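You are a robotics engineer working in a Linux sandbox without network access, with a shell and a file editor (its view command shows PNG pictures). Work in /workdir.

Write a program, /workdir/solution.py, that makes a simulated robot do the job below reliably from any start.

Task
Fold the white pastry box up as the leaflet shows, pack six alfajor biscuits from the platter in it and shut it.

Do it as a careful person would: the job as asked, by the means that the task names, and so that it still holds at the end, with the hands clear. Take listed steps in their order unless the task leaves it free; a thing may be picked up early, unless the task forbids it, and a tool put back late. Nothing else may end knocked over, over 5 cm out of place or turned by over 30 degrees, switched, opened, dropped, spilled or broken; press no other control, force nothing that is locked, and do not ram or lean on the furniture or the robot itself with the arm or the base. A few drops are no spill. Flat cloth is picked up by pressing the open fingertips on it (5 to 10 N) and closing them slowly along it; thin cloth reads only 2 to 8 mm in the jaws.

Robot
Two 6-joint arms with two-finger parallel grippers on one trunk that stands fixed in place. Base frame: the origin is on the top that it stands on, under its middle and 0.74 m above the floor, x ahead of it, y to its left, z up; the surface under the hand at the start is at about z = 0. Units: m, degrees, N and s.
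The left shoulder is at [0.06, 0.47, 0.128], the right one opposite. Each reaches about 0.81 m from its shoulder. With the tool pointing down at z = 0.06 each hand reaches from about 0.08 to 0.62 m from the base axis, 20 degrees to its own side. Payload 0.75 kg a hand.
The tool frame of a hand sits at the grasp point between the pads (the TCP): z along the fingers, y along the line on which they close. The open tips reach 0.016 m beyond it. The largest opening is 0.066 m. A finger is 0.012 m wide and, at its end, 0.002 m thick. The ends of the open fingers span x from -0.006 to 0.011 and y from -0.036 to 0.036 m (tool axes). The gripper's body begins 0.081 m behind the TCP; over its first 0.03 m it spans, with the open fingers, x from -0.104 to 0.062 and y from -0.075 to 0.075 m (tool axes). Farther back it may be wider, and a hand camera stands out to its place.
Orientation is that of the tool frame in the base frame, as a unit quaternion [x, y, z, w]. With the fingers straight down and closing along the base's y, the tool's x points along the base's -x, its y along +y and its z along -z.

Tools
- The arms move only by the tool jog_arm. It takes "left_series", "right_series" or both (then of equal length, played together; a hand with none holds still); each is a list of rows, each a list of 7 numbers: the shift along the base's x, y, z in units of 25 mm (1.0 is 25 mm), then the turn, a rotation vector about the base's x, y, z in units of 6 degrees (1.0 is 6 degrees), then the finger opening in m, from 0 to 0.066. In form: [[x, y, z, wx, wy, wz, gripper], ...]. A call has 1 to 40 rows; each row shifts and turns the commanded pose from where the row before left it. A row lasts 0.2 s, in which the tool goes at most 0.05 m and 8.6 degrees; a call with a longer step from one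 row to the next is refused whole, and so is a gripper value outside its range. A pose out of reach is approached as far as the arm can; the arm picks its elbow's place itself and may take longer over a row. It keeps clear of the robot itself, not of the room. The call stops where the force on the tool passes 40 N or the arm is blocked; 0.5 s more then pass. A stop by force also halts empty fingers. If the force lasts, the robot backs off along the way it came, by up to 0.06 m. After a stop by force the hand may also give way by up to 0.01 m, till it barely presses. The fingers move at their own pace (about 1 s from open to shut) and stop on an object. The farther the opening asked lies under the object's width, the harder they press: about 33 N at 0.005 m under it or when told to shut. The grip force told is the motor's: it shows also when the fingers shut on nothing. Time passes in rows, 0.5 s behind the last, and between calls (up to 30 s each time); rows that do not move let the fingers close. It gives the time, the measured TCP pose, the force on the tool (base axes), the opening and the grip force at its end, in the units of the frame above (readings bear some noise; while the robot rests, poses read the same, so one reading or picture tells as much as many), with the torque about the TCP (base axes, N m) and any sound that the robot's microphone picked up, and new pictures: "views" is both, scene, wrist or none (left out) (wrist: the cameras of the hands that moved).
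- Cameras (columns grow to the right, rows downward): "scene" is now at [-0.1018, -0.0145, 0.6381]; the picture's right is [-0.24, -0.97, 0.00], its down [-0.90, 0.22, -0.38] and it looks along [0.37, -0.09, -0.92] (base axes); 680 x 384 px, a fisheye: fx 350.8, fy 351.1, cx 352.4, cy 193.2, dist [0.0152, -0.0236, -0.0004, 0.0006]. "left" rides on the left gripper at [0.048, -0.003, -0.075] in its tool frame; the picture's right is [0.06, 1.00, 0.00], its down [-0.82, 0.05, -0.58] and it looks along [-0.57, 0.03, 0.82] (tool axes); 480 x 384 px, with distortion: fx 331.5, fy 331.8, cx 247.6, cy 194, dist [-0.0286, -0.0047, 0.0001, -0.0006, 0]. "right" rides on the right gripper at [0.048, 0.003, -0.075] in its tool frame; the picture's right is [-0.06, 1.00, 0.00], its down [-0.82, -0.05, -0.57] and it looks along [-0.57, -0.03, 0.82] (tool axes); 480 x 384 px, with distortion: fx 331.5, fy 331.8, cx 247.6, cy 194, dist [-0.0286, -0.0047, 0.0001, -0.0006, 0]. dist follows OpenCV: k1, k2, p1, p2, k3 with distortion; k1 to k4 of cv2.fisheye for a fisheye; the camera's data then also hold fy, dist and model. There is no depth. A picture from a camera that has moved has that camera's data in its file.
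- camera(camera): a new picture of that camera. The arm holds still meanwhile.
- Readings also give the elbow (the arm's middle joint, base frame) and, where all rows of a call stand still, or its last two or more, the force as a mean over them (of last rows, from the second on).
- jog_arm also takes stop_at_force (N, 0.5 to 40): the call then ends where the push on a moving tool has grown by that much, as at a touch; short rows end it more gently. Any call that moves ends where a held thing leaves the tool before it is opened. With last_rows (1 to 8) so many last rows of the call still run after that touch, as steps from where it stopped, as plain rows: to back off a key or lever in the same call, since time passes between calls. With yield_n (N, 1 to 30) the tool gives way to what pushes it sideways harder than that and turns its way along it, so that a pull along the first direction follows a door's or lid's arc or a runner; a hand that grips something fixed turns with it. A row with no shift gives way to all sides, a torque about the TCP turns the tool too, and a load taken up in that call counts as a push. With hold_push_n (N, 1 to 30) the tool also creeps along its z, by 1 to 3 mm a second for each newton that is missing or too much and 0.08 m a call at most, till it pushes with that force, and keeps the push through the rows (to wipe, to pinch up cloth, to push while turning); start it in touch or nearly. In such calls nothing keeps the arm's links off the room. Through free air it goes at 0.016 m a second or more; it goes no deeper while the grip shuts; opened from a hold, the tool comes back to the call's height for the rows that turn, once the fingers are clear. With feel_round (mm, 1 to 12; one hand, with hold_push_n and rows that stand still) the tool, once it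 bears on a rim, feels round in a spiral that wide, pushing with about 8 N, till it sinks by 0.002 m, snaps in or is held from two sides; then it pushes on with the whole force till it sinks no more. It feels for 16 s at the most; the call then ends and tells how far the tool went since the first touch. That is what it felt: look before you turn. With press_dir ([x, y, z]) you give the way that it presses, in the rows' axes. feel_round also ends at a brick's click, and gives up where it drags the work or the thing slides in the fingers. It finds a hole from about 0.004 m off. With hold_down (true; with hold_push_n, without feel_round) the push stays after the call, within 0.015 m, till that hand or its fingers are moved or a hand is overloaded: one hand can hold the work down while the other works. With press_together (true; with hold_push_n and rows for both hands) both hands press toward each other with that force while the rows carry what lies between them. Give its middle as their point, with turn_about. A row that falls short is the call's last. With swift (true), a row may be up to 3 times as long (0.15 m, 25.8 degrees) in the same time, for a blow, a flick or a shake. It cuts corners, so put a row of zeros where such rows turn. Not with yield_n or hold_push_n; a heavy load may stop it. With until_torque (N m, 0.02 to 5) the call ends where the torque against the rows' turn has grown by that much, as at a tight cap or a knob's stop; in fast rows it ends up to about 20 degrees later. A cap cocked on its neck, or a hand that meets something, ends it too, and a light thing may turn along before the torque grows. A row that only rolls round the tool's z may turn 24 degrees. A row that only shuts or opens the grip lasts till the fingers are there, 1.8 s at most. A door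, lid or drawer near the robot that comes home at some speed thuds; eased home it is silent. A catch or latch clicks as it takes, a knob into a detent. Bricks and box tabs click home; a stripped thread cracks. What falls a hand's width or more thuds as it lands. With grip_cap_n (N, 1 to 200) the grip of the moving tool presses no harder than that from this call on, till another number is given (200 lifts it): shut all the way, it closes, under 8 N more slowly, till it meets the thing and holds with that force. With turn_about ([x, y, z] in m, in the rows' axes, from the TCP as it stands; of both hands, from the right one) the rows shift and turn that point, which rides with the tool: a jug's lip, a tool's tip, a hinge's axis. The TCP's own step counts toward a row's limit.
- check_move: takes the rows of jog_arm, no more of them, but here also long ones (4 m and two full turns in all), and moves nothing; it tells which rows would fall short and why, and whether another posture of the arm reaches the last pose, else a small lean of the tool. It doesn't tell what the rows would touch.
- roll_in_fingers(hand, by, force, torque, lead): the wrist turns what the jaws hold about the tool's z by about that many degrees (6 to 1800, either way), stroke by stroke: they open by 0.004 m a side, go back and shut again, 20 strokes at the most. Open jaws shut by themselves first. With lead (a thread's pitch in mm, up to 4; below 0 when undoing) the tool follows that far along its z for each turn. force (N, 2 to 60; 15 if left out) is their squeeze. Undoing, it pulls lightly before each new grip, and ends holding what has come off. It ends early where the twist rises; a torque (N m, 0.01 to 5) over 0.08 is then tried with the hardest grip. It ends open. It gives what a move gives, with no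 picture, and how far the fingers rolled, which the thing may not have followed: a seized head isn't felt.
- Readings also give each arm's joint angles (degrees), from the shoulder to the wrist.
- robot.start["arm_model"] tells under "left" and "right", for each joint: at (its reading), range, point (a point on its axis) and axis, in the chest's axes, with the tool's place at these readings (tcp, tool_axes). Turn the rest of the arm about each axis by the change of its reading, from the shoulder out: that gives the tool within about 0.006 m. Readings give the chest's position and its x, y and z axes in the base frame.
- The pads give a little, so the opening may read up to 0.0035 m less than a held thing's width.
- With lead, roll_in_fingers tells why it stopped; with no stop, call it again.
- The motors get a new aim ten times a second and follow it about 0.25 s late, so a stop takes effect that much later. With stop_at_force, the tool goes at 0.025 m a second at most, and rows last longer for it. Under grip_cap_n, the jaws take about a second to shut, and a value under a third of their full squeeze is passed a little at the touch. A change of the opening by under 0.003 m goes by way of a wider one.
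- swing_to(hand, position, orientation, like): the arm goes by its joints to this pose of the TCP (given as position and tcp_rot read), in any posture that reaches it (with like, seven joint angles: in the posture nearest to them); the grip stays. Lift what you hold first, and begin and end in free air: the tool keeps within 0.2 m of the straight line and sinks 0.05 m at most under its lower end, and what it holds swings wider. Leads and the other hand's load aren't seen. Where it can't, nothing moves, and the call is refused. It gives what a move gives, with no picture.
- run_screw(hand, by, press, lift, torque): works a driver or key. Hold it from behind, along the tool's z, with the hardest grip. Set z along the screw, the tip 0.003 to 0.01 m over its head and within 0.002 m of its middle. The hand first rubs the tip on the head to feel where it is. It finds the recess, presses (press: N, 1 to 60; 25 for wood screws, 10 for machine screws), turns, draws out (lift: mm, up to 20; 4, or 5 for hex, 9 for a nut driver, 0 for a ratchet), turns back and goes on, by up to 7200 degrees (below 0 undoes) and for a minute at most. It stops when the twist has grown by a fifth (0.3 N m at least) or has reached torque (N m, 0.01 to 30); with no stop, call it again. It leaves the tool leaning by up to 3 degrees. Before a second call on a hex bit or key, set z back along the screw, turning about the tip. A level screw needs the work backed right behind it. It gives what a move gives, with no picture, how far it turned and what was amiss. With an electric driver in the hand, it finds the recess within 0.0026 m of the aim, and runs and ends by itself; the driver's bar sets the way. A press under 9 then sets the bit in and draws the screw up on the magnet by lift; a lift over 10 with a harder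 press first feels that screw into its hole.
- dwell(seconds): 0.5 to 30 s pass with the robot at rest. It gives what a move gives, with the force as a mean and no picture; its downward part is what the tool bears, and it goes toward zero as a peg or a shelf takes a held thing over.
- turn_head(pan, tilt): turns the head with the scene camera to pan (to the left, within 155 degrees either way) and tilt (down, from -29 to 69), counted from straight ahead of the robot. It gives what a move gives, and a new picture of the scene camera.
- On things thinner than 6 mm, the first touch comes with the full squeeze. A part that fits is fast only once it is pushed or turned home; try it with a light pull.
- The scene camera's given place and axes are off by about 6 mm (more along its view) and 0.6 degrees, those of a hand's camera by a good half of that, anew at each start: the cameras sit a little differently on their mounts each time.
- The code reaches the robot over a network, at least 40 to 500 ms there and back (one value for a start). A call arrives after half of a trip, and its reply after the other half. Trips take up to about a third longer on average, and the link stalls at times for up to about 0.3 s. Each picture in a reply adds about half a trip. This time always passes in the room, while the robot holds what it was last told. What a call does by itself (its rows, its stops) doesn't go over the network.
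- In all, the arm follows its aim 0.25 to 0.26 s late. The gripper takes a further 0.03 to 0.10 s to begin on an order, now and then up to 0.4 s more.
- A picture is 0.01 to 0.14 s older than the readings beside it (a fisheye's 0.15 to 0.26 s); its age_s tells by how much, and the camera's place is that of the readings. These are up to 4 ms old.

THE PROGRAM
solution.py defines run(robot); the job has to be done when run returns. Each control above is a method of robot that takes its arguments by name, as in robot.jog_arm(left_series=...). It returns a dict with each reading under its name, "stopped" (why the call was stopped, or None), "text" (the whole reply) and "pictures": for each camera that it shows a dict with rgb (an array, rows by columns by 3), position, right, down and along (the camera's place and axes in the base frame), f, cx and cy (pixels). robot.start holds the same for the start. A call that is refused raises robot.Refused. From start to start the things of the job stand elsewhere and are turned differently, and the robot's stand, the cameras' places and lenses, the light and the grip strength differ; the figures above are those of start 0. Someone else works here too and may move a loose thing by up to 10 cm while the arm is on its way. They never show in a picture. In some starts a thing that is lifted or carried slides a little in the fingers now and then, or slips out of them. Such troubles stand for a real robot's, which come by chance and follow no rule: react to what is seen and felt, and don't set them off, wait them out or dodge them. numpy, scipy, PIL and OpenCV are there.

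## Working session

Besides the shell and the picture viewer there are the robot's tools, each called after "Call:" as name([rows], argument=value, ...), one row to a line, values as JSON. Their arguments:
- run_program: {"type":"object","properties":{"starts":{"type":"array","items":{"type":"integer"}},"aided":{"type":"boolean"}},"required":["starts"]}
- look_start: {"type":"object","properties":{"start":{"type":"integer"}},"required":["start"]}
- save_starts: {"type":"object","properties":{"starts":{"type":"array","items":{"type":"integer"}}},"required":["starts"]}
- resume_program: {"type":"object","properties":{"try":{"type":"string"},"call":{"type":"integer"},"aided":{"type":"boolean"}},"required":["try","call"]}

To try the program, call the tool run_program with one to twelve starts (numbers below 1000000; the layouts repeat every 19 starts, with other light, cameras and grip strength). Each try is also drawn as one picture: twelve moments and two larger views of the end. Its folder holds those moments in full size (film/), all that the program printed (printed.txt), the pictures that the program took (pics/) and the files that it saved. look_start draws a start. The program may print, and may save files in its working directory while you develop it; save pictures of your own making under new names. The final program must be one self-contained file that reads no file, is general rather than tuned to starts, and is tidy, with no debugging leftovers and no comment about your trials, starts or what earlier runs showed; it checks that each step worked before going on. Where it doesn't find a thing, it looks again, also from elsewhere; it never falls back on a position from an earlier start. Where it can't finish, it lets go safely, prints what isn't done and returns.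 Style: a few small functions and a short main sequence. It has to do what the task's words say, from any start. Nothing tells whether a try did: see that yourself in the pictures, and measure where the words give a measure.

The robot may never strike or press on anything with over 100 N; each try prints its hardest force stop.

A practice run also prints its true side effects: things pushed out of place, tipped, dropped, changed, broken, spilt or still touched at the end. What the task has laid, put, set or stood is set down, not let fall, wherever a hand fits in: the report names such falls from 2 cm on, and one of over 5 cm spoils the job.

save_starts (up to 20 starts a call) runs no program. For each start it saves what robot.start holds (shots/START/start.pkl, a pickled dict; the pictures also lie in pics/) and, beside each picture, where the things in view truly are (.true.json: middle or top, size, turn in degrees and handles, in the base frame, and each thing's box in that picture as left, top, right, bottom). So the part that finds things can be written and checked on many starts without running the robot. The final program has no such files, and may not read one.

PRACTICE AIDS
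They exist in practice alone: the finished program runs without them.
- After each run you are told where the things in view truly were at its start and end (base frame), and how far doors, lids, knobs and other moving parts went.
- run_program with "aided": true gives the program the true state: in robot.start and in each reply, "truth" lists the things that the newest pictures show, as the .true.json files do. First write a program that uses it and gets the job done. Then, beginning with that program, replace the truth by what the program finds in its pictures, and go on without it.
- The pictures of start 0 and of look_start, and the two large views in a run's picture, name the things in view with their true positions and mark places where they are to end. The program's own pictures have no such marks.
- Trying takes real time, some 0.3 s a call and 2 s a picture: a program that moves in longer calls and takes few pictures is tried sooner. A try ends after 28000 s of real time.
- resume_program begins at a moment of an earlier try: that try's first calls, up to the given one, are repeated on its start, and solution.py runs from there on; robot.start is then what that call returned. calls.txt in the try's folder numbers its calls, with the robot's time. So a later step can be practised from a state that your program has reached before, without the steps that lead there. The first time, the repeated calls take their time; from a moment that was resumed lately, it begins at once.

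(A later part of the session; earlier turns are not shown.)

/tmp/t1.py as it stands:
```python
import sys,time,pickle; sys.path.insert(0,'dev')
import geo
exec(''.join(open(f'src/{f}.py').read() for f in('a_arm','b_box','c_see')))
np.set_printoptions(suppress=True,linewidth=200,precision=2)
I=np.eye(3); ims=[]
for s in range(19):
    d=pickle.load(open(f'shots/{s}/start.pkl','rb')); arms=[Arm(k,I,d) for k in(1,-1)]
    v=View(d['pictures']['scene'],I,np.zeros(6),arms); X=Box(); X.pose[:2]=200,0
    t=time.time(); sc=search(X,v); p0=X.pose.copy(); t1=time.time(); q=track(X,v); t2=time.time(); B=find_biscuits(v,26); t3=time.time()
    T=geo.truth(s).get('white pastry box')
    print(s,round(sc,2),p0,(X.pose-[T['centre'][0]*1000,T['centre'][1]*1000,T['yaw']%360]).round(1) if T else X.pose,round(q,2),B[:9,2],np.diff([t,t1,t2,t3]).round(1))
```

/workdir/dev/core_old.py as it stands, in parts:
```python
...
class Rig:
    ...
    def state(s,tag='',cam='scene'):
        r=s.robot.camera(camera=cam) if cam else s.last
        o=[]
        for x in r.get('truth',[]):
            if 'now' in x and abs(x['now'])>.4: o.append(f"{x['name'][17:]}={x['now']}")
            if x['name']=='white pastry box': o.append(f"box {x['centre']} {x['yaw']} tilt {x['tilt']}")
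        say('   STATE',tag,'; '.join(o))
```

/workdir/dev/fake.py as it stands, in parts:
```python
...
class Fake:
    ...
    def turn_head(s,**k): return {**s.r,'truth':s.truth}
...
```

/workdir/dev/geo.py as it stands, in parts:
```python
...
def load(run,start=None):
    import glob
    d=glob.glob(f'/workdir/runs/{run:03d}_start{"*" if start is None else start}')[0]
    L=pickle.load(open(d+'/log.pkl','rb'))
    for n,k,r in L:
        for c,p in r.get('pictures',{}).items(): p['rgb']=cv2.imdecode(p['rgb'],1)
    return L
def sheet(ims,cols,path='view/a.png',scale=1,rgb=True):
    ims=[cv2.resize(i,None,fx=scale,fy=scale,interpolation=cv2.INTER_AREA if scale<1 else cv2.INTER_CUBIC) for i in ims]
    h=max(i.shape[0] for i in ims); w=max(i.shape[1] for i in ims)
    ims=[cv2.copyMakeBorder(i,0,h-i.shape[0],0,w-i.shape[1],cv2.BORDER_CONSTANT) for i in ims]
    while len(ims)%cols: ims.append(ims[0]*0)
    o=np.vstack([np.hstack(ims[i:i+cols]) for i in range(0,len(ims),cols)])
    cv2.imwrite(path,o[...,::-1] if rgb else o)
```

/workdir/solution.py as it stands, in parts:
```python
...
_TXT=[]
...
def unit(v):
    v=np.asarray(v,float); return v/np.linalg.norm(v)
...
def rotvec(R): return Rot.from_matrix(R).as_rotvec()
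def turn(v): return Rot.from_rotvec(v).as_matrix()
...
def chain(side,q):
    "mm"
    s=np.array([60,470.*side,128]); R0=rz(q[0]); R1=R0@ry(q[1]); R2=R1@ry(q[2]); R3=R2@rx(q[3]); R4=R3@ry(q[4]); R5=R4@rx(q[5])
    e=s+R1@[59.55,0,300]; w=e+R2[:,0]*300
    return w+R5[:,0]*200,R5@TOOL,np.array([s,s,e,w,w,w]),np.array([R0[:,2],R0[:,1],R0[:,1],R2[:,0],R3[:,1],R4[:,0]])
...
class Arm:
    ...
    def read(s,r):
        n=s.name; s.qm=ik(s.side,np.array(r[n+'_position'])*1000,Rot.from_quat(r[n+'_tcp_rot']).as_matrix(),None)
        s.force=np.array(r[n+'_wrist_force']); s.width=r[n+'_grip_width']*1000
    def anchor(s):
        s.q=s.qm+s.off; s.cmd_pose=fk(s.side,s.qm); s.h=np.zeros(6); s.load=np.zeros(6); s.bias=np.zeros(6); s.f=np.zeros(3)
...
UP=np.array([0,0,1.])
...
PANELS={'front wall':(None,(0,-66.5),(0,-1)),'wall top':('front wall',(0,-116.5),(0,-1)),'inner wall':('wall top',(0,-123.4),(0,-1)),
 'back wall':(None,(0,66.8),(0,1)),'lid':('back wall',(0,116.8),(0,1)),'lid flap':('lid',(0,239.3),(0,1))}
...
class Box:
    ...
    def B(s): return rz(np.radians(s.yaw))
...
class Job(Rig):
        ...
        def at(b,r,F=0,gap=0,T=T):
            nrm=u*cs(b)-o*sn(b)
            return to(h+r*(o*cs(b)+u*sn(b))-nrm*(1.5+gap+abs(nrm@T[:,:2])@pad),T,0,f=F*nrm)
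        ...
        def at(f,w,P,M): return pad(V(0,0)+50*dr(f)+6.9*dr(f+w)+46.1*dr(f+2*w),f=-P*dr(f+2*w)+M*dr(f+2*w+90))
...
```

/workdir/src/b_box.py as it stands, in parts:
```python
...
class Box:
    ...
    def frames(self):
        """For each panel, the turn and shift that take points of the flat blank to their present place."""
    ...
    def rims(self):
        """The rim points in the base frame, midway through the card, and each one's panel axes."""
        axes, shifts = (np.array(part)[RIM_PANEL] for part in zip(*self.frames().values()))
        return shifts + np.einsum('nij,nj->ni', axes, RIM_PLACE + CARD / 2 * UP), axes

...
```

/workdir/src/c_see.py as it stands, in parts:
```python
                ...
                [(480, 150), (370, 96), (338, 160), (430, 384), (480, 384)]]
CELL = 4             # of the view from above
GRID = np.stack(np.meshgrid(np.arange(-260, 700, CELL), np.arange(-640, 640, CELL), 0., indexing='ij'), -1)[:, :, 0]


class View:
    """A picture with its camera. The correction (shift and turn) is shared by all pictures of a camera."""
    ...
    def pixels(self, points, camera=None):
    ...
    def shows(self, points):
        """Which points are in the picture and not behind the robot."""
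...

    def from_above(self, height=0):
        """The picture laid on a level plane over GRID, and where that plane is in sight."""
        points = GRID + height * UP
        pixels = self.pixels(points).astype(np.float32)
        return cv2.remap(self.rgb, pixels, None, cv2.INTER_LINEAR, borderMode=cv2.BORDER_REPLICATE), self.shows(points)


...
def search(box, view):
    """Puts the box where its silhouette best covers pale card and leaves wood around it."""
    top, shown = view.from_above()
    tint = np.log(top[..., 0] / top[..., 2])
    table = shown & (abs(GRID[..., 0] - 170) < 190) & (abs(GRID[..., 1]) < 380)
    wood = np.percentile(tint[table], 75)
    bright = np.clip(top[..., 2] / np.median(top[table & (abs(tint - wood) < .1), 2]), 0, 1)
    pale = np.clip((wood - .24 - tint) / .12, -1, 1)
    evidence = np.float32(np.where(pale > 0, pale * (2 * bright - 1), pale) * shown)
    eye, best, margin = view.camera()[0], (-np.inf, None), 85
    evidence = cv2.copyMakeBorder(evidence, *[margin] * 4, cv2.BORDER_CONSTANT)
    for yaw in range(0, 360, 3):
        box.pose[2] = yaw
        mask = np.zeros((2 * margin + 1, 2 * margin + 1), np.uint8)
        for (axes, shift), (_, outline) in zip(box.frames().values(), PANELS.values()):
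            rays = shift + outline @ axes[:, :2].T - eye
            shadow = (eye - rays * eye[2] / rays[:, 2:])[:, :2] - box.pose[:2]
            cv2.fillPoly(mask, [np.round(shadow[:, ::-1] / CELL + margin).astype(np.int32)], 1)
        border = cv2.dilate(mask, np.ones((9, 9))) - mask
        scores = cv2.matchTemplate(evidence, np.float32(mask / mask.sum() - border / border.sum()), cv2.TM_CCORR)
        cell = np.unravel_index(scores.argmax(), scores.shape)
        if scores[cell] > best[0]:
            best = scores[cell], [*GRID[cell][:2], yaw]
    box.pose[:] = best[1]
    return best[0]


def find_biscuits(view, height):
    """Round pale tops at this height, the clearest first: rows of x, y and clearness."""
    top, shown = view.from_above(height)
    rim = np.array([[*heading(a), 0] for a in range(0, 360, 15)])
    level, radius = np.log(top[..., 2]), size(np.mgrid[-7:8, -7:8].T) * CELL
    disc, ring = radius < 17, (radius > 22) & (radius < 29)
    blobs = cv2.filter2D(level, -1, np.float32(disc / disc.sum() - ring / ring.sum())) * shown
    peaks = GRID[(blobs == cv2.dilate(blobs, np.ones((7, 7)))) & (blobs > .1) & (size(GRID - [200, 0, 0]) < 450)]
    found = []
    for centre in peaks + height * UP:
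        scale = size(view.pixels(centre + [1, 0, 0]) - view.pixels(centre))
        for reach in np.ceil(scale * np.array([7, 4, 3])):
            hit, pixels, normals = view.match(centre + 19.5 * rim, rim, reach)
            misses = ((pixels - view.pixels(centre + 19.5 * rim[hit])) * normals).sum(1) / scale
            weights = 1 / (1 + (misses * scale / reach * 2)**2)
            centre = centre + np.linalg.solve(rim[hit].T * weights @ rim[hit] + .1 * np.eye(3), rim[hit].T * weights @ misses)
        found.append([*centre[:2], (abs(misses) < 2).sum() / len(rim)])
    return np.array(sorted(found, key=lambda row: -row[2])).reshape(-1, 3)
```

```bash
cd /workdir; python3 - <<'E'
s=open('src/a_arm.py').read()
s=s.replace("""    if span > upper + 296:
        raise Trouble('the place is out of reach')
""","""    if span > upper + 304:
        raise Trouble('the place is out of reach')
    span = min(span, upper + 299.9)
""")
open('src/a_arm.py','w').write(s)
E
cat > src/d_rig.py <<'E'
# ---------------------------------------------------------------- the robot at the box

class Rig:
    """The two arms, the cameras and what is known of the box.

    The front hand is on the platter's side, where the box's front will be; the back hand is on the lid's side.
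    """

    def __init__(self, robot, reply, flip=1):
        self.robot, self.reply, self.mirror = robot, reply, np.diag([1., flip, 1.])
        self.front, self.back = self.arms = Arm(1, self.mirror, reply), Arm(-1, self.mirror, reply)
        self.head = np.zeros(6)      # shift and turn of the scene camera
        self.box = Box()
        self.heard = ''

    def other(self, arm):
        return self.back if arm is self.front else self.front

    def play(self, paths, free=False, **options):
        """Takes the arms along their paths together. Free paths touch nothing."""
        count = max(map(len, paths.values()))
        full = [paths.get(arm) or arm.path(Aim(force=arm.force)) for arm in self.arms]
        done = slips = 0
        while done < count:
            rows, sources = [], []
            while done < count and len(rows) < 36:
                row = np.array([arm.row(path[min(done, len(path) - 1)]) for arm, path in zip(self.arms, full)])
                parts = int(max(size(row[:, :3]).max() / 1.95, size(row[:, 3:6]).max() / 1.4)) + 1
                row[:, :6] /= parts
                rows, sources, done = rows + [row] * parts, sources + [done] * parts, done + 1
            series = {arm.name + '_series': np.array(rows)[:, i].tolist() for i, arm in enumerate(self.arms)}
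            self.reply = self.robot.jog_arm(**series, **options)
            self.heard += str(self.reply.get('heard', ''))
            stop = self.reply['stopped'] or ' '.join(key for key in self.reply if 'reach' in key)
            for arm in self.arms:
                arm.read(self.reply)
                if stop:
                    arm.sent = chain(arm.side, arm.reading)[:2]
            if 'left the tool' in stop and slips < 3:
                done, slips = sources[int(stop.split()[3]) - 1], slips + 1
            elif stop:
                for arm in self.arms:
                    arm.anchor()
                raise Trouble(stop)
        for arm in paths if free else ():
            arm.learn()

    def go(self, arm, *aims, step=25, swing=5.5, **options):
        self.play({arm: arm.path(*aims, step=step, swing=swing)}, **options)

    def together(self, aims, step=25, swing=5.5, **options):
        self.play({arm: arm.path(*aims[arm], step=step, swing=swing) for arm in aims}, **options)

    def tool(self, toward, lean, closing, camera):
        """Tool axes: leaning so as to point toward a direction of the box, closing along another,
        with the hand camera looking toward a third."""
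        z = unit([*toward, 0]) * sin(lean) - UP * cos(lean)
        y = unit([*closing, 0] - z * (z[:2] @ closing))
        y *= -np.sign(np.cross(y, z)[:2] @ camera)
        return self.box.axes @ np.column_stack([np.cross(y, z), y, z])

    def travel(self, arm, place, axes, opening, height=72):
        """Aims that lead up to a clear height, over to the place and down to it."""
        start, start_axes = arm.planned()
        ends = np.array([[*p[:2], max(height, p[2])] for p in (start, place)])
        first, last = (joints_for(arm.side, p - a @ FINGERTIP, a) for p, a in zip(ends, (start_axes, axes)))
        count = int(max(size(ends[1] - ends[0]) / 32, np.degrees(size(rotvec(axes @ start_axes.T))) / 7,
                        np.degrees(abs(last - first).max()) / 7.5)) + 1
        across = [Aim(ends[0] + t * (ends[1] - ends[0]), chain(arm.side, first + t * (last - first))[1], opening)
                  for t in np.arange(1, count + 1) / count]
        return [*[Aim(rows=2)] * int(arm.force.any()), Aim(start + 6 * UP, rows=2), Aim(ends[0]), *across, Aim(place, rows=4)]

    def over(self, arm, place, axes, opening, height=72):
        self.go(arm, *self.travel(arm, place, axes, opening, height), step=35, swing=8, free=True)

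    def lift(self, *arms, height=72):
        self.together({arm: [*[Aim(rows=2)] * int(arm.force.any()),
                             Aim(np.maximum(arm.planned()[0], [-np.inf, -np.inf, height]))] for arm in arms}, free=True)

    def park(self, *arms):
        """Takes hands out of each other's way and out of the scene camera's view of the box."""
        aims = {}
        for arm in arms:
            axes = np.array([[0, -1., 0], [-1, 0, 0], [0, 0, -1]]) * [arm.side, arm.side, 1] * [-1, -1, 1]
            place = np.array([280, 280 if arm is self.front else -370, 150.])
            aims[arm] = self.travel(arm, place, axes, 40, max(72, arm.planned()[0][2]))
        self.together(aims, step=35, swing=8, free=True)

    def view(self, arm=None):
        """A new picture of the scene camera, or of an arm's hand camera."""
        name = arm.name if arm else 'scene'
        picture = self.robot.camera(camera=name)['pictures'][name]
        return View(picture, self.mirror, arm.mount if arm else self.head, self.arms, arm)

    def find_box(self):
        """Brings the box's pose up to date, searching the whole table if it isn't where it was."""
        for attempt in range(3):
            view, known = self.view(), self.box.pose.copy()
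            if track(self.box, view) > .55:
                return view
            self.box.pose[:] = known
            search(self.box, view)
            if track(self.box, view, (6, 4, 3, 2, 2)) > .45 - .1 * attempt:
                return view
            self.box.pose[:] = known
            self.park(*self.arms)
        raise Trouble('the box is not to be seen')


E
cat > src/e_prep.py <<'E'
# ---------------------------------------------------------------- getting ready

FOLDING_PLACE = np.array([200, -140, 180.])
FAR_LIMIT = 392      # the box is kept nearer than this, on the table and off the leaflet


def begin(robot):
    """Clears the view, finds the platter's side and the flat blank."""
    rig = Rig(robot, robot.start)
    rig.park(*rig.arms)
    robot.turn_head(pan=0, tilt=64)
    rig.box.pose[:] = 200, 0, 0
    view = rig.find_box()
    x, y, yaw = rig.box.pose
    if find_biscuits(view, 26)[:6, 1].mean() < y:
        rig = Rig(robot, rig.reply, flip=-1)
        rig.box.pose[:] = x, -y, 180 - yaw
        rig.park(*rig.arms)
    return rig


def platter_edge(view):
    """How near to the box's side of the table the platter comes."""
    biscuits = find_biscuits(view, 26)[:6, :2]
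    centre, (width, length), angle = cv2.minAreaRect(np.float32(biscuits))
    return cv2.boxPoints((centre, (width + 76, length + 76), angle))[:, 1].min()


def clear_of(edge, box, pose):
    """The nearest pose with this yaw in which the box keeps off the platter and the far limit."""
    reach = ((box.rims()[0] - box.at(0, 0, 0)) @ box.axes @ yawed(pose[2]).T).max(0)
    return np.minimum(pose, [FAR_LIMIT - reach[0], edge - 14 - reach[1], np.inf])


def drag(rig, poses, spots):
    """Presses the box with both hands at these spots of it and slides it through the poses."""
    def place(arm, pose):
        return np.array([*pose[:2], level[arm]]) + yawed(pose[2]) @ [*spots[arm], 0]
    box, level = rig.box, dict.fromkeys(rig.arms, CARD)
    axes = {arm: box.axes.T @ rig.tool((0, arm.side), 22, (0, 1), (-1, 0)) * [[-1], [-1], [1]] for arm in rig.arms}
    rig.together({arm: rig.travel(arm, place(arm, box.pose) + 16 * UP, axes[arm], 0) for arm in rig.arms},
                 step=35, swing=8, free=True)
    for force in (8, 8, 12):
        rig.together({arm: [Aim(place(arm, box.pose), force=-force * UP, rows=3)] for arm in rig.arms})
        level = {arm: arm.measured()[0][2] for arm in rig.arms}
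    way = np.array([box.pose, *poses])
    rig.together({arm: [Aim(place(arm, pose), force=-14 * UP + 6 * unit(place(arm, pose) - place(arm, last) + 1e-6), rows=rows)
                        for last, pose in zip(way, way[1:])
                        for rows in [max(size(place(a, pose) - place(a, last)) for a in rig.arms) // 12 + 1]]
                  for arm in rig.arms}, step=12)
    box.pose[:] = way[-1]
    rig.lift(*rig.arms)


def bring_box(rig, goal, within=8):
    """Slides the box to the goal, stroke by stroke."""
    box = rig.box
    for _ in range(7):
        edge = platter_edge(rig.find_box())
        box.pose[2] = goal[2] + wrap(box.pose[2] - goal[2])
        end = clear_of(edge, box, goal)
        if size(end[:2] - box.pose[:2]) < within and abs(end[2] - box.pose[2]) < 3:
            return
        swing = (end[2] - box.pose[2]) / np.ceil(abs(end[2] - box.pose[2]) / 45)
        poses = [clear_of(edge, box, [*goal[:2], box.pose[2] + t * swing]) for t in np.linspace(0, 1, 6)]
        if any(box.angle.values()):
            spots = {rig.front: (0, -6), rig.back: (0, 170)}
        else:
            spots = {arm: [0, 20] + 88 * heading(90 * arm.side - box.pose[2] - swing / 2) for arm in rig.arms}
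        drag(rig, poses, spots)
        rig.park(*rig.arms)
    raise Trouble('the box does not slide to the working place')


E
cat > dev/x1.py <<'E'
def survey(rig):
    box=rig.box
    for arm in rig.arms:
        w=arm.side; y=lambda f,b: f if w>0 else b
        for target,dist,toward,lean,closing,camera in (
            ((0,y(-40,60)),330,(0,w),5,(1,0),(0,w)),
            ((95,y(-90,100)),190,(1,0),20,(1,0),(0,w)),
            ((-95,y(-90,100)),190,(-1,0),20,(1,0),(0,w)),
            ((-95,y(90,-90)),260,(0,w),30,(1,0),(0,w)),
            ((95,y(90,-90)),210,(-1,w),20,(1,0),(0,w)),
            ((90,y(-120,125)),190,(0,w),10,(0,1),(1,0)),
            ((90,y(-100,110)),230,(0,w),42,(0,1),(1,0)),
            ((-90,y(-100,110)),230,(0,w),42,(0,1),(-1,0)),
            ((-80,y(-125,230)),190,(0,w),10,(0,1),(-1,0)),
            ((-100,y(-100,110)),180,(1,w),20,(0,1),(-1,0))):
            axes=rig.tool(toward,lean,closing,camera)
            rig.over(arm,box.at(*target,0)+axes@(FINGERTIP-[48,0,-75]-dist*np.array([-.574,0,.818])),axes,66,height=60)
            rig.view(arm)
        for x,yy,lean,closing,cam in ((0,y(-30,40),25,(1,0),(0,w)),(-100,y(-90,90),12,(0,1),(-1,0)),(100,y(-90,90),12,(0,1),(1,0))):
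            rig.over(arm,box.at(x,yy,16),rig.tool((0,w),lean,closing,cam),0,height=40)
            level=3
            for force in (8,8,8):
                rig.go(arm,Aim(box.at(x,yy,level),force=-force*UP,rows=3)); level=arm.measured()[0][2]
            note('touch',arm.side,arm.reading.tolist())
        rig.park(arm)
    rig.view()
def run(robot):
    rig=begin(robot)
    bring_box(rig,FOLDING_PLACE)
    survey(rig)
E
cat > dev/wrap.py <<'E'

# ======== development harness ========
import os, sys, pickle, traceback
from scipy.spatial import cKDTree
np.set_printoptions(suppress=True,linewidth=250,precision=1)
FAKE='FAKE' in os.environ; _TXT=[]; _NOTES=[]
def say(*a): _TXT.append(' '.join(str(x) for x in a))
def note(*a): _NOTES.append((len(_W.log)-1,*a))
def _bx(x,y,z,st=12):
    g=[np.linspace(a,b,max(2,int(abs(b-a)/st)+2)) for a,b in (x,y,z)]; P=np.stack(np.meshgrid(*g,indexing='ij'),-1).reshape(-1,3)
    return P[(np.isin(P[:,0],x))|(np.isin(P[:,1],y))|(np.isin(P[:,2],z))]
_BODY=np.vstack([_bx((-28,35),(-75,75),(-81,-111)),_bx((-30,30),(-36,36),(-111,-225)),_bx((-104,-28),(-22,22),(-81,-135)),_bx((38,62),(-10,10),(-66,-88))])
def _fing(g):
    o=[]
    for z in np.linspace(16,-80,25):
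        f=lambda *v:np.interp(-z,[-16,40,80],v)
        o+=[(x,s*(g/2+y),z) for s in(-1,1) for x in (f(-1.5,-12,-23),f(10,21,33)) for y in (f(0,4.5,9),f(2,18,30))]
    return np.array(o)
def _cloud(a,q,g):
    p,R,P,A=chain(a.side,q); t=np.linspace(0,1,16)[:,None]; d=unit(P[3]-P[2]); u=unit(np.cross(d,[0,0,1])); v=np.cross(d,u)
    arm=np.vstack([P[2]+(P[3]-P[2])*t+30*w for w in (u,-u,v,-v)])
    return np.vstack([_BODY@R.T+p,arm]),_fing(g)@R.T+p
_LIM=np.radians([[-175,175],[-104,70],[-88,88],[-175,175],[-105,126],[-175,175]])
def _check(G,paths,free):
    n=max(map(len,paths.values())); worst={}; fr=G.box.frames()
    def mark(k,v,lim,i):
        if v<lim and v<worst.get(k,(1e9,))[0]: worst[k]=(v,i)
    last={a:a.joints for a in G.arms}
    for i in range(n):
        C=[]
        for a in G.arms:
            if a in paths: p,R,g=paths[a][min(i,len(paths[a])-1)][:3]; q=joints_for(a.side,p-R@FINGERTIP,R)
            else: q,g=a.joints,a.opening
            b,f=_cloud(a,q,g); C.append(np.vstack([b,f])); k='F' if a.side>0 else 'K'
            if a not in paths: continue
            mark(k+' jump',-np.degrees(abs(q-last[a]).max()),-20,i); last[a]=q
            mark(k+' reach',606-size(chain(a.side,q)[2][3]-[60,470*a.side,128]),20,i); mark(k+' q5',np.degrees(q[4]),15,i)
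            m=np.degrees(np.minimum(q-_LIM[:,0],_LIM[:,1]-q)); mark(k+f' lim{m.argmin()+1}',m.min(),4,i)
            mark(k+' table',b[:,2].min(),20,i)
            mark(k+' pole',(np.hypot(b[:,0]+.16*b[:,2],b[:,1])-28).min(),15,i)
            if G.mirror[1,1]<0: c=C[-1]; mark(k+' leaflet',.8*(397+.29*(235+c[:,1])+.71*c[:,2]-c[:,0]+(c[:,1]<-290)*999).min(),12,i)
            for nm,(R,t) in fr.items():
                o=PANELS[nm][1]; lo,hi=[*o.min(0),0],[*o.max(0),3]
                l=(b-t)@R; mark(f'{k} {nm}',size(l-np.clip(l,lo,hi)).min(),10,i)
                if free and i>2 and R[2,2]<.99: l=(f-t)@R; mark(f'{k} finger {nm}',size(l-np.clip(l,lo,hi)).min(),4,i)
        mark('hands',cKDTree(C[0]).query(C[1])[0].min(),20,i)
    if worst: say('   !!',', '.join(f'{k} {v:.0f}@{i}/{n}' for k,(v,i) in worst.items()))
_ab=lambda n:''.join(w[0] for w in n.split()).upper()
def _truth(G,r,state={}):
    "true box pose and angles in the planning frame"
    T={x['name'][17:]:x for x in r.get('truth',[]) if x['name'].startswith('white pastry box')}; f=G.mirror[1,1]; old=dict(state)
    for n,x in T.items():
        n=n.replace('lid ','').replace('left','far' if f>0 else 'near').replace('right','near' if f>0 else 'far')
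        if 'now' in x: state[n]=x['now']
    A=[];B=[]
    if '' in T: A.append(0); B.append(complex(*T['']['centre'][:2])); state['tilt']=T['']['tilt']
    for n,h in (('front wall',-66.5j),('back wall',66.8j),('left side',-89),('right side',89),('lid',116.8j),('lid flap',239.3j),('wall top',-116.5j)):
        if n in T and T[n]['pivot'][2]<.003: A.append(h); B.append(complex(*T[n]['pivot'][:2]))
    if len(A)>1:
        A=np.array(A); B=np.array(B)*1000; a=np.angle(((B-B.mean())*(A-A.mean()).conj()).sum()); c=B.mean()-A.mean()*np.exp(1j*a)
        state['pose']=np.array([c.real,c.imag*f,(np.degrees(a) if f>0 else 180-np.degrees(a))%360])
    news=' '.join(f'{_ab(n)}={v:.0f}' for n,v in state.items() if n!='pose' and round(v)!=round(old.get(n,0)))
    if 'pose' in state and abs(state['pose']-old.get('pose',0)).max()>1.2: news+=f" B{state['pose']}"
    elif 'pose' in old: state['pose']=old['pose'] if len(A)<2 else state['pose']
    return state,news
def _caller():
    return '>'.join(f.name for f in traceback.extract_stack()[:-2] if f.name not in('run','_play','go','together','<module>','_find','main') and not f.name.startswith('<'))[-40:]
_play0=Rig.play
def _play(G,paths,free=False,**k):
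    if FAKE: _check(G,paths,free)
    bad=''
    try: _play0(G,paths,free,**k)
    except Trouble as e: bad=str(e); raise
    finally:
        r=G.reply; s=f"{len(_W.log)-1} t{r['time']:.0f} {_caller()}"
        for a in paths:
            p=a.planned()[0]; s+=f" {'F' if a.side>0 else 'K'}{p.round().astype(int)} e{a.measured()[0]-p} f{(G.mirror@r[a.name+'_wrist_force']).round().astype(int)} g{a.width:.1f}"
        say(s,bad,r.get('heard',''),'|',_truth(G,r)[1])
Rig.play=_play
_view0=Rig.view
def _view(G,arm=None):
    v=_view0(G,arm); st,news=_truth(G,_W.log[-1][2])
    note('view',arm.side if arm else 0,dict(flip=G.mirror[1,1],pose=G.box.pose.copy(),angle=dict(G.box.angle),head=G.head.copy(),zero=[a.zero.copy() for a in G.arms],mount=[a.mount.copy() for a in G.arms],truth=dict(st)))
    if news: say('   seen |',news)
    return v
Rig.view=_view
_find0=Rig.find_box
def _find(G,*a,**k):
    old=G.box.pose.copy(); v=_find0(G,*a,**k); st=_truth(G,_W.log[-1][2])[0]; d=G.box.pose-st.get('pose',G.box.pose); d[2]=wrap(d[2])
    say(f'{len(_W.log)-1}    box',G.box.pose,'moved',G.box.pose-old,'err',d); return v
Rig.find_box=_find
class _Log:
    def __init__(s,robot):
        s._r=robot; s.start=robot.start; s.Refused=robot.Refused; s.log=[('start',{},robot.start)]
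    def __getattr__(s,name):
        f=getattr(s._r,name)
        def g(**k):
            r=f(**k); s.log.append((name,k,r)); return r
        return g
_run=run
def run(robot):
    w=globals()['_W']=_Log(robot)
    try: _run(w)
    except Exception: traceback.print_exc(file=sys.stdout); say(traceback.format_exc()[-600:])
    finally:
        def slim(r):
            r=dict(r); r.pop('text',None)
            if 'pictures' in r: r['pictures']={c:{**p,'rgb':cv2.imencode('.png',np.ascontiguousarray(p['rgb']))[1]} for c,p in r['pictures'].items()}
            return r
        if not FAKE: pickle.dump([(n,k,slim(r)) for n,k,r in w.log],open('log.pkl','wb')); pickle.dump(_NOTES,open('notes.pkl','wb'))
        open('log.txt','w').write('\n'.join(_TXT)+'\n')
E
cat > dev/fake2.py <<'E'
"offline stand-in: follows commands, pictures replaced by belief; checks clearances"
import sys,os,pickle,importlib.util,numpy as np
os.environ['FAKE']='1'
spec=importlib.util.spec_from_file_location('sol','/workdir/solution.py'); S=importlib.util.module_from_spec(spec); spec.loader.exec_module(S)
class Fake:
    Refused=KeyError
    def __init__(s,start):
        s.start=start; s.r={k:v for k,v in start.items() if k!='pictures'}
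        s.cmd={n:(np.array(start[n+'_position'])*1000,S.Rotation.from_quat(start[n+'_tcp_rot']).as_matrix()) for n in ('left','right')}
    def jog_arm(s,**k):
        r=s.r=dict(s.r); r['stopped']=None; r['heard']=''
        for n,sd in (('left',1),('right',-1)):
            p,R=s.cmd[n]; assert len(k[n+'_series'])<=40
            for w in k[n+'_series']: p=p+25*np.array(w[:3]); R=S.turn(np.radians(w[3:6])*6)@R
            s.cmd[n]=p,R; q=S.joints_for(sd,p,R); p,R=S.chain(sd,q+S.sag_and_friction(*S.chain(sd,q))[0])[:2]; N=len(k[n+'_series'])
            p=p+S.UP*max(0,2-(p+R@S.FINGERTIP)[2])
            r[n+'_position']=p/1000; r[n+'_tcp_rot']=S.Rotation.from_matrix(R).as_quat(); r[n+'_grip_width']=w[6]
        r['time']+=.2*N+.7; return r
    def camera(s,camera): return {**s.r,'pictures':s.start['pictures']}
    def __getattr__(s,n): return lambda **k:s.r
S.Arm.learn=lambda s:None
tr,fb=S.track,S.find_biscuits; calls=[0]
def track(box,view,*a):
    calls[0]+=1
    return tr(box,view,*a) if calls[0]<3 else 1
S.track=track
if os.path.exists('/workdir/dev/fakehook.py'): exec(open('/workdir/dev/fakehook.py').read())
os.chdir('/tmp')
for st in sys.argv[1:]:
    calls[0]=0; S._TXT.clear()
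    f=Fake(pickle.load(open(f'/workdir/shots/{st}/start.pkl','rb'))); S.run(f); L=S._TXT; print('== start',st,'time',round(f.r['time']),'calls',len(S._W.log))
    for i,l in enumerate(L):
        if '!!' in l: print(l,'  <<',L[i+1].split('[')[0][:60] if i+1<len(L) else '')
E
cat > dev/mk2.sh <<'E'
cd /workdir; cat src/*.py "$@" dev/wrap.py > solution.py; python3 -m py_compile solution.py
E
bash dev/mk2.sh dev/x1.py; time python3 dev/fake2.py 12 0 13 18 2>&1 | cut -c1-200
```

```text
== start 12 time 189 calls 82
   !! F pole -16@34/35   << 41 t89 survey>over F
   !! F pole -17@2/3   << 42 t90 survey F
   !! F pole -18@2/3   << 43 t91 survey F
   !! F pole -18@0/3   << 44 t93 survey F
   !! F pole -18@0/23   << 45 t98 survey>park F
== start 0 time 228 calls 98
   !! K reach 2@1/25   << 1 t6 begin>park F
   !! F pole -16@34/35   << 57 t127 survey>over F
   !! F pole -17@2/3   << 58 t129 survey F
   !! F pole -18@2/3   << 59 t130 survey F
   !! F pole -18@2/3   << 60 t131 survey F
   !! F pole -18@0/23   << 61 t136 survey>park F
Traceback (most recent call last):
  File "/workdir/solution.py", line 818, in run
    try: _run(w)
         ~~~~^^^
  File "/workdir/solution.py", line 715, in run
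    survey(rig)
    ~~~~~~^^^^^
  File "/workdir/solution.py", line 702, in survey
    rig.over(arm,box.at(*target,0)+axes@(FINGERTIP-[48,0,-75]-dist*np.array([-.574,0,.818])),axes,66,height=60)
    ~~~~~~~~^^^^^^^^^^^^^^^^^^^^^^^^^^^^^^^^^^^^^^^^^^^^^^^^^^^^^^^^^^^^^^^^^^^^^^^^^^^^^^^^^^^^^^^^^^^^^^^^^^^
  File "/workdir/solution.py", line 576, in over
    self.go(arm, *self.travel(arm, place, axes, opening, height), step=35, swing=8, free=True)
                  ~~~~~~~~~~~^^^^^^^^^^^^^^^^^^^^^^^^^^^^^^^^^^^
  File "/workdir/solution.py", line 568, in travel
    first, last = (joints_for(arm.side, p - a @ FINGERTIP, a) for p, a in zip(ends, (start_axes, axes)))
    ^^^^^^^^^^^
  File "/workdir/solution.py", line 568, in <genexpr>
    first, last = (joints_for(arm.side, p - a @ FINGERTIP, a) for p, a in zip(ends, (start_axes, axes)))
                   ~~~~~~~~~~^^^^^^^^^^^^^^^^^^^^^^^^^^^^^^^^
  File "/workdir/solution.py", line 86, in joints_for
    raise Trouble('the place is out of reach')
sol.Trouble: the place is out of reach
== start 13 time 84 calls 38
   !! F reach 0@1/22   << 1 t5 begin>park F
   !! F reach 14@4/5   << 19 t45 bring_box>drag>lift F
   !! F reach 12@1/24   << 20 t50 bring_box>park F
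   !! F reach 12@4/5   << 27 t65 bring_box>drag>lift F
   !! F reach 10@1/24   << 28 t70 bring_box>park F
   !! F reach 16@7/13   << 36 t84 survey>over F
Traceback (most recent call last):
  File "/workdir/solution.py", line 818, in run
    try: _run(w)
         ~~~~^^^
  File "/workdir/solution.py", line 714, in run
    bring_box(rig,FOLDING_PLACE)
    ~~~~~~~~~^^^^^^^^^^^^^^^^^^^
  File "/workdir/solution.py", line 681, in bring_box
    drag(rig, poses, spots)
    ~~~~^^^^^^^^^^^^^^^^^^^
  File "/workdir/solution.py", line 663, in drag
    rig.lift(*rig.arms)
    ~~~~~~~~^^^^^^^^^^^
  File "/workdir/solution.py", line 579, in lift
    self.together({arm: [*[Aim(rows=2)] * int(arm.force.any()),
    ~~~~~~~~~~~~~^^^^^^^^^^^^^^^^^^^^^^^^^^^^^^^^^^^^^^^^^^^^^^
  File "/workdir/solution.py", line 554, in together
    self.play({arm: arm.path(*aims[arm], step=step, swing=swing) for arm in aims}, **options)
    ~~~~~~~~~^^^^^^^^^^^^^^^^^^^^^^^^^^^^^^^^^^^^^^^^^^^^^^^^^^^^^^^^^^^^^^^^^^^^^^^^^^^^^^^^
  File "/workdir/solution.py", line 785, in _play
    if FAKE: _check(G,paths,free)
             ~~~~~~^^^^^^^^^^^^^^
  File "/workdir/solution.py", line 747, in _check
    if a in paths: p,R,g=paths[a][min(i,len(paths[a])-1)][:3]; q=joints_for(a.side,p-R@FINGERTIP,R)
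                                                                 ~~~~~~~~~~^^^^^^^^^^^^^^^^^^^^^^^^
  File "/workdir/solution.py", line 86, in joints_for
    raise Trouble('the place is out of reach')
sol.Trouble: the place is out of reach
== start 18 time 42 calls 19
   !! F reach 0@1/23, F jump -23@3/23   << 1 t5 begin>park F
   !! F reach 5@10/11   << 18 t42 bring_box>drag F
real	0m16.654s
user	0m16.035s
sys	0m0.167s
```

```bash
cd /workdir; python3 /tmp/t1.py | tail -6; cut -c1-200 /tmp/log.txt | head -30
```

```text
13 1.53 [152. 116. 246.] [-7.3 -3.1 -0.1] 0.97 [1.   1.   0.96 0.96 0.92 0.42 0.42 0.42 0.42] [0.2 0.  0.1]
14 1.01 [ 180. -168.  174.] [ 3.5  6.6 -0.3] 0.55 [0.88 0.79 0.79 0.75 0.62 0.54 0.46 0.42 0.42] [0.2 0.  0.1]
15 1.61 [236. -84. 183.] [-4.5 -4.7 -0.1] 0.81 [0.88 0.88 0.83 0.79 0.62 0.58 0.42 0.42 0.42] [0.2 0.  0.1]
16 1.37 [ 240. -100.   84.] [-0.4 17.7  0.6] 0.94 [0.96 0.96 0.88 0.83 0.83 0.79 0.5  0.46 0.46] [0.3 0.  0.1]
17 1.33 [ 292. -100.   66.] [4.5 2.8 0.1] 0.97 [1.   0.92 0.88 0.83 0.79 0.67 0.46 0.42 0.38] [0.2 0.  0.1]
18 1.0 [156. 112. 267.] [ 5.7 -7.7 -0. ] 0.7 [1.   1.   1.   1.   0.96 0.46 0.42 0.42 0.38] [0.2 0.  0.1]
   !! F reach 0@1/23, F jump -23@3/23
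1 t5 begin>park F[280 280 150] e[-0.5  0.8 -6.2] f[ 1 -2  0] g40.0 K[ 280 -370  150] e[-0.9 -0.3 -5.2] f[0 0 0] g40.0   | 
3    box [150.8 104.3 269. ] moved [-49.2 104.3 269. ] err [0. 0. 0.]
4 t8 begin>park F[280 280 150] e[ 3.  -3.7  1.2] f[0 0 0] g40.0 K[ 280 -370  150] e[-1.  -1.2  5.7] f[1 2 0] g40.0   | 
5    box [ 150.8 -104.3  -89. ] moved [0. 0. 0.] err [0. 0. 0.]
6 t14 bring_box>drag F[148 -19  19] e[-0.9  3.1 -7.7] f[0 0 0] g0.0 K[ 194 -189   19] e[-1.4 -1.9 -1.5] f[1 2 0] g0.0   | 
7 t15 bring_box>drag F[148 -19   3] e[-2.2  8.9 -1. ] f[0 0 0] g0.0 K[ 194 -189    3] e[-3.9 -5.6 -1. ] f[1 2 0] g0.0   | 
8 t16 bring_box>drag F[148 -19   2] e[-2.2  8.9  0. ] f[0 0 0] g0.0 K[ 194 -189    2] e[-3.9 -5.6  0. ] f[1 2 0] g0.0   | 
9 t17 bring_box>drag F[148 -19   2] e[-2.9 13.3 -0. ] f[0 0 0] g0.0 K[ 194 -189    2] e[-6.3 -8.3 -0. ] f[1 2 0] g0.0   | 
10 t22 bring_box>drag F[ 155 -164    2] e[13.  11.4 -0. ] f[0 0 0] g0.0 K[ 109 -333    2] e[-7.5 -8.6  0. ] f[1 2 0] g0.0   | 
11 t24 bring_box>drag>lift F[ 155 -164   72] e[ 0.5 -2.6 19.8] f[0 0 0] g0.0 K[ 109 -333   72] e[3.  1.6 8. ] f[1 2 0] g0.0   | 
12 t29 bring_box>park F[280 280 150] e[-0.   2.2  5.6] f[0 0 0] g40.0 K[ 280 -370  150] e[3.1 0.8 3.5] f[1 2 0] g40.0   | 
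13    box [ 114.3 -238.7  240.7] moved [0. 0. 0.] err [0. 0. 0.]
14 t35 bring_box>drag F[ 109 -164   19] e[ -1.    3.  -12.7] f[0 0 0] g0.0 K[ 155 -333   19] e[-1.7 -0.5  1.2] f[1 2 0] g0.0   | 
15 t36 bring_box>drag F[ 109 -164    3] e[-1.5  9.5 -1. ] f[0 0 0] g0.0 K[ 155 -333    3] e[-4.3 -2.5 -0.6] f[1 2 0] g0.0   | 
16 t38 bring_box>drag F[ 109 -164    2] e[-1.5  9.5 -0. ] f[0 0 0] g0.0 K[ 155 -333    2] e[-4.3 -2.5 -0.4] f[1 2 0] g0.0   | 
17 t39 bring_box>drag F[ 109 -164    2] e[-1.4 14.2  0. ] f[0 0 0] g0.0 K[ 155 -333    2] e[-5.5 -3.3  0. ] f[1 2 0] g0.0   | 
   !! F reach 5@10/11
18 t42 bring_box>drag F[ 207 -188    2] e[14.1 15.3 -0.3] f[0 0 0] g0.0 K[ 161 -358    2] e[ 4.1 -1.8  4.1] f[1 2 0] g0.0   | 
 ~~~~~~~~~^^^^^^^^^^^^^^^^^^^^^^^^^^^^^^^^^^^^^^^^^^^^^^^^^^^^^^^^^^^^^^^^^^^^^^^^^^^^^^^^
  File "/workdir/solution.py", line 785, in _play
    if FAKE: _check(G,paths,free)
             ~~~~~~^^^^^^^^^^^^^^
  File "/workdir/solution.py", line 747, in _check
    if a in paths: p,R,g=paths[a][min(i,len(paths[a])-1)][:3]; q=joints_for(a.side,p-R@FINGERTIP,R)
                                                                 ~~~~~~~~~~^^^^^^^^^^^^^^^^^^^^^^^^
  File "/workdir/solution.py", line 86, in joints_for
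    raise Trouble('the place is out of reach')
sol.Trouble: the place is out of reach
```

```bash
cd /workdir; cat > /tmp/t2.py <<'E'
import sys,time,pickle; sys.path.insert(0,'dev')
import geo
exec(''.join(open(f'src/{f}.py').read() for f in('a_arm','b_box','c_see')))
I=np.eye(3); ims=[]
for s in (18,13,11,6):
    d=pickle.load(open(f'shots/{s}/start.pkl','rb')); arms=[Arm(k,I,d) for k in(1,-1)]
    v=View(d['pictures']['scene'],I,np.zeros(6),arms); B=find_biscuits(v,26); u=v.pixels(np.r_[np.median(B[:5,:2],0),26]).astype(int)
    im=cv2.resize(d['pictures']['scene']['rgb'],None,fx=3,fy=3,interpolation=cv2.INTER_CUBIC)
    for b in B[:7]: cv2.circle(im,tuple((v.pixels(np.r_[b[:2],26])*3+1).astype(int).tolist()),2,(255,0,0),-1)
    ims.append(im[max(0,u[1]*3-192):u[1]*3+192,u[0]*3-200:u[0]*3+200])
for s in (14,3,16,2):
    d=pickle.load(open(f'shots/{s}/start.pkl','rb')); ims.append(d['pictures']['left']['rgb'][:,40:440])
geo.sheet(ims,4)
E
python3 /tmp/t2.py
```

```text
(no output)
```

View /workdir/view/a.png

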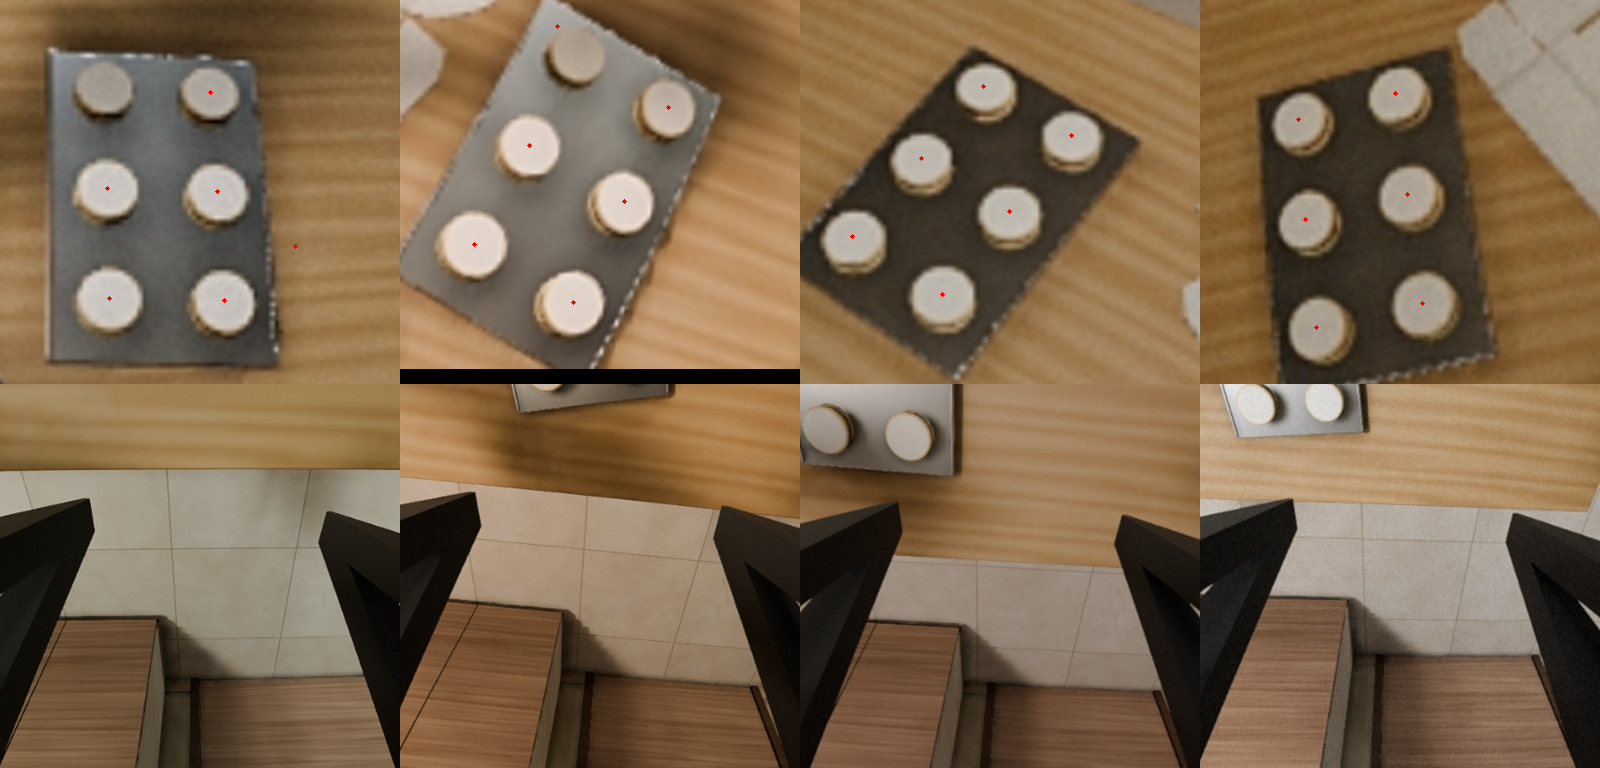

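```bash
cd /workdir; python3 - <<'E'
s=open('src/c_see.py').read()
s=s.replace("""CELL = 4             # of the view from above
GRID = np.stack(np.meshgrid(np.arange(-260, 700, CELL), np.arange(-640, 640, CELL), 0., indexing='ij'), -1)[:, :, 0]
""","")
s=s.replace('''    def from_above(self, height=0):
        """The picture laid on a level plane over GRID, and where that plane is in sight."""
        points = GRID + height * UP
        pixels = self.pixels(points).astype(np.float32)
        return cv2.remap(self.rgb, pixels, None, cv2.INTER_LINEAR, borderMode=cv2.BORDER_REPLICATE), self.shows(points)
''','''    def from_above(self, middle, half, cell):
        """A level square of points around the middle, the picture laid on them, and which are in sight."""
        steps = np.arange(-half, half + cell, cell)
        points = np.stack(np.meshgrid(steps, steps, 0, indexing='ij'), -1)[:, :, 0] + middle
        pixels = self.pixels(points).astype(np.float32)
        top = cv2.remap(self.rgb, pixels, None, cv2.INTER_LINEAR, borderMode=cv2.BORDER_REPLICATE)
        return points, top, self.shows(points)
''')
s=s.replace("    top, shown = view.from_above()\n","    cell, margin = 4, 85\n    grid, top, shown = view.from_above([220, 0, 0], 560, cell)\n").replace("GRID","grid").replace("/ CELL + margin","/ cell + margin")
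s=s.replace("eye, best, margin = view.camera()[0], (-np.inf, None), 85","eye, best = view.camera()[0], (-np.inf, None)")
s=s.replace("""        cell = np.unravel_index(scores.argmax(), scores.shape)
        if scores[cell] > best[0]:
            best = scores[cell], [*grid[cell][:2], yaw]
""","""        if scores.max() > best[0]:
            best = scores.max(), [*grid.reshape(-1, 3)[scores.argmax(), :2], yaw]
""")
s=s[:s.index("def find_biscuits")]+'''def find_biscuits(view, middle=(220, 0, 26), half=400, cell=1.5):
    """Biscuit tops at the middle's height: rows of x, y, z and how clear a circle each is, the clearest first."""
    grid, top, shown = view.from_above(middle, half, cell)
    along_x, along_y = np.gradient(cv2.GaussianBlur(np.log(top[..., 2]), (0, 0), 1 / cell), cell)
    slope = along_x + 1j * along_y
    field = slope**2 / (abs(slope)**2 + .035**2) * shown
    steps = np.arange(-int(26 / cell), int(26 / cell) + 1) * cell
    offsets = steps[:, None] + 1j * steps
    ring = np.exp(-(abs(offsets) - 20)**2 / 3)
    ring = ring / ring.sum() * np.exp(2j * np.angle(offsets))
    score = cv2.filter2D(field.real, -1, ring.real) + cv2.filter2D(field.imag, -1, ring.imag)
    peaks = (score == cv2.dilate(score, np.ones(ring.shape))) & (score > .2)
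    weight = np.maximum(score, 0)**6
    centres = cv2.blur(grid * weight[..., None], (3, 3))[peaks] / cv2.blur(weight, (3, 3))[peaks, None]
    return np.column_stack([centres, score[peaks]])[np.argsort(-score[peaks])]


'''
open('src/c_see.py','w').write(s)
s=open('src/e_prep.py').read().replace("find_biscuits(view, 26)","find_biscuits(view)"); open('src/e_prep.py','w').write(s)
s=open('src/d_rig.py').read()
s=s.replace("""        return [*[Aim(rows=2)] * int(arm.force.any()), Aim(start + 6 * UP, rows=2), Aim(ends[0]), *across, Aim(place, rows=4)]""",
"""        rise = [Aim(start + 6 * UP, rows=2), Aim(ends[0])] if start[2] < height - 6 else []
        return [*[Aim(rows=2)] * int(arm.force.any()), *rise, *across, Aim(place, rows=4)]""")
open('src/d_rig.py','w').write(s)
E
cat > /tmp/t1.py <<'E'
import sys,time,pickle; sys.path.insert(0,'dev')
import geo
exec(''.join(open(f'src/{f}.py').read() for f in('a_arm','b_box','c_see')))
np.set_printoptions(suppress=True,linewidth=200,precision=2)
I=np.eye(3); ims=[]
for s in range(19):
    d=pickle.load(open(f'shots/{s}/start.pkl','rb')); arms=[Arm(k,I,d) for k in(1,-1)]
    v=View(d['pictures']['scene'],I,np.zeros(6),arms); t=time.time(); B=find_biscuits(v); t=time.time()-t
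    T=np.array([x['centre'][:2] for x in geo.json.load(open(f'shots/{s}/pics/000_scene.true.json'))['things'] if 'alfajor' in x['name']]).reshape(-1,2)*1000
    e=np.array([b[:2]-T[size(T-b[:2]).argmin()] for b in B[:6]]) if len(T) else np.zeros((1,2))
    print(s,B[:9,3],e.mean(0),e.std(0),round(t,1),B[6,:2])
E
python3 /tmp/t1.py
```

```text
0 [0.93 0.92 0.92 0.91 0.91 0.83 0.34 0.3  0.28] [-2.95 -1.51] [1.18 1.16] 0.1 [252.02   5.09]
1 [0.95 0.93 0.93 0.93 0.92 0.91 0.36 0.36 0.35] [-0.8  -3.19] [1.19 0.87] 0.1 [330.16  42.38]
2 [0.94 0.94 0.94 0.93 0.93 0.93 0.34 0.33 0.31] [-9.48 -4.01] [0.66 0.95] 0.1 [  85.33 -177.88]
3 [0.95 0.95 0.94 0.94 0.94 0.93 0.36 0.36 0.34] [ 7.97 -2.04] [0.66 0.85] 0.1 [  19.55 -230.64]
4 [0.93 0.91 0.91 0.91 0.9  0.89 0.26 0.25 0.25] [ 8.18 -2.03] [0.62 0.75] 0.1 [ 237.09 -246.85]
5 [0.95 0.94 0.94 0.93 0.93 0.43 0.37 0.36 0.34] [-1.37 -5.57] [0.66 0.42] 0.1 [ 91.43 -39.86]
6 [0.96 0.96 0.95 0.95 0.94 0.94 0.38 0.35 0.35] [-12.48  -8.09] [1.25 0.85] 0.1 [ 196.42 -204.99]
7 [0.91 0.91 0.9  0.9  0.89 0.88 0.34 0.33 0.33] [ 0.73 -1.07] [0.68 0.34] 0.1 [163.37  57.56]
8 [0.94 0.94 0.93 0.93 0.92 0.92 0.37 0.3  0.27] [ 4.87 10.77] [1.01 0.53] 0.1 [259.53  10.87]
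9 [0.91 0.91 0.91 0.9  0.89 0.89 0.37 0.35 0.34] [-4.27 -8.55] [0.5  0.59] 0.1 [-6.04 83.27]
10 [0.94 0.94 0.94 0.93 0.92 0.92 0.36 0.35 0.34] [-2.45 -0.7 ] [0.64 0.88] 0.1 [  64.62 -257.7 ]
11 [0.93 0.93 0.93 0.93 0.92 0.92 0.33 0.33 0.32] [13.38 -3.32] [0.76 0.61] 0.1 [214.51  39.65]
12 [0.88 0.87 0.87 0.87 0.87 0.86 0.28 0.26 0.26] [11.41  6.27] [0.91 0.79] 0.1 [146.94  44.15]
13 [0.92 0.89 0.84 0.79 0.63 0.43 0.39 0.36 0.29] [-6.64 -2.39] [3.64 1.39] 0.1 [184.61 -28.26]
14 [0.96 0.95 0.94 0.48 0.47 0.37 0.34 0.33 0.33] [ 13.37 -25.06] [27.06 70.4 ] 0.1 [ 267.08 -280.04]
15 [0.91 0.91 0.9  0.9  0.89 0.89 0.34 0.29 0.28] [-7.11 -6.47] [0.2  0.43] 0.1 [-179.12  198.4 ]
16 [0.94 0.94 0.94 0.94 0.93 0.93 0.42 0.39 0.35] [-4.24 15.72] [0.52 0.77] 0.1 [ 113.91 -192.78]
17 [0.95 0.94 0.94 0.93 0.93 0.93 0.4  0.4  0.3 ] [0.51 1.87] [0.6  0.52] 0.1 [228.16  44.12]
18 [0.93 0.91 0.89 0.85 0.8  0.47 0.44 0.33 0.33] [ 8.44 -0.14] [1.04 0.74] 0.1 [238.38  -8.54]
```

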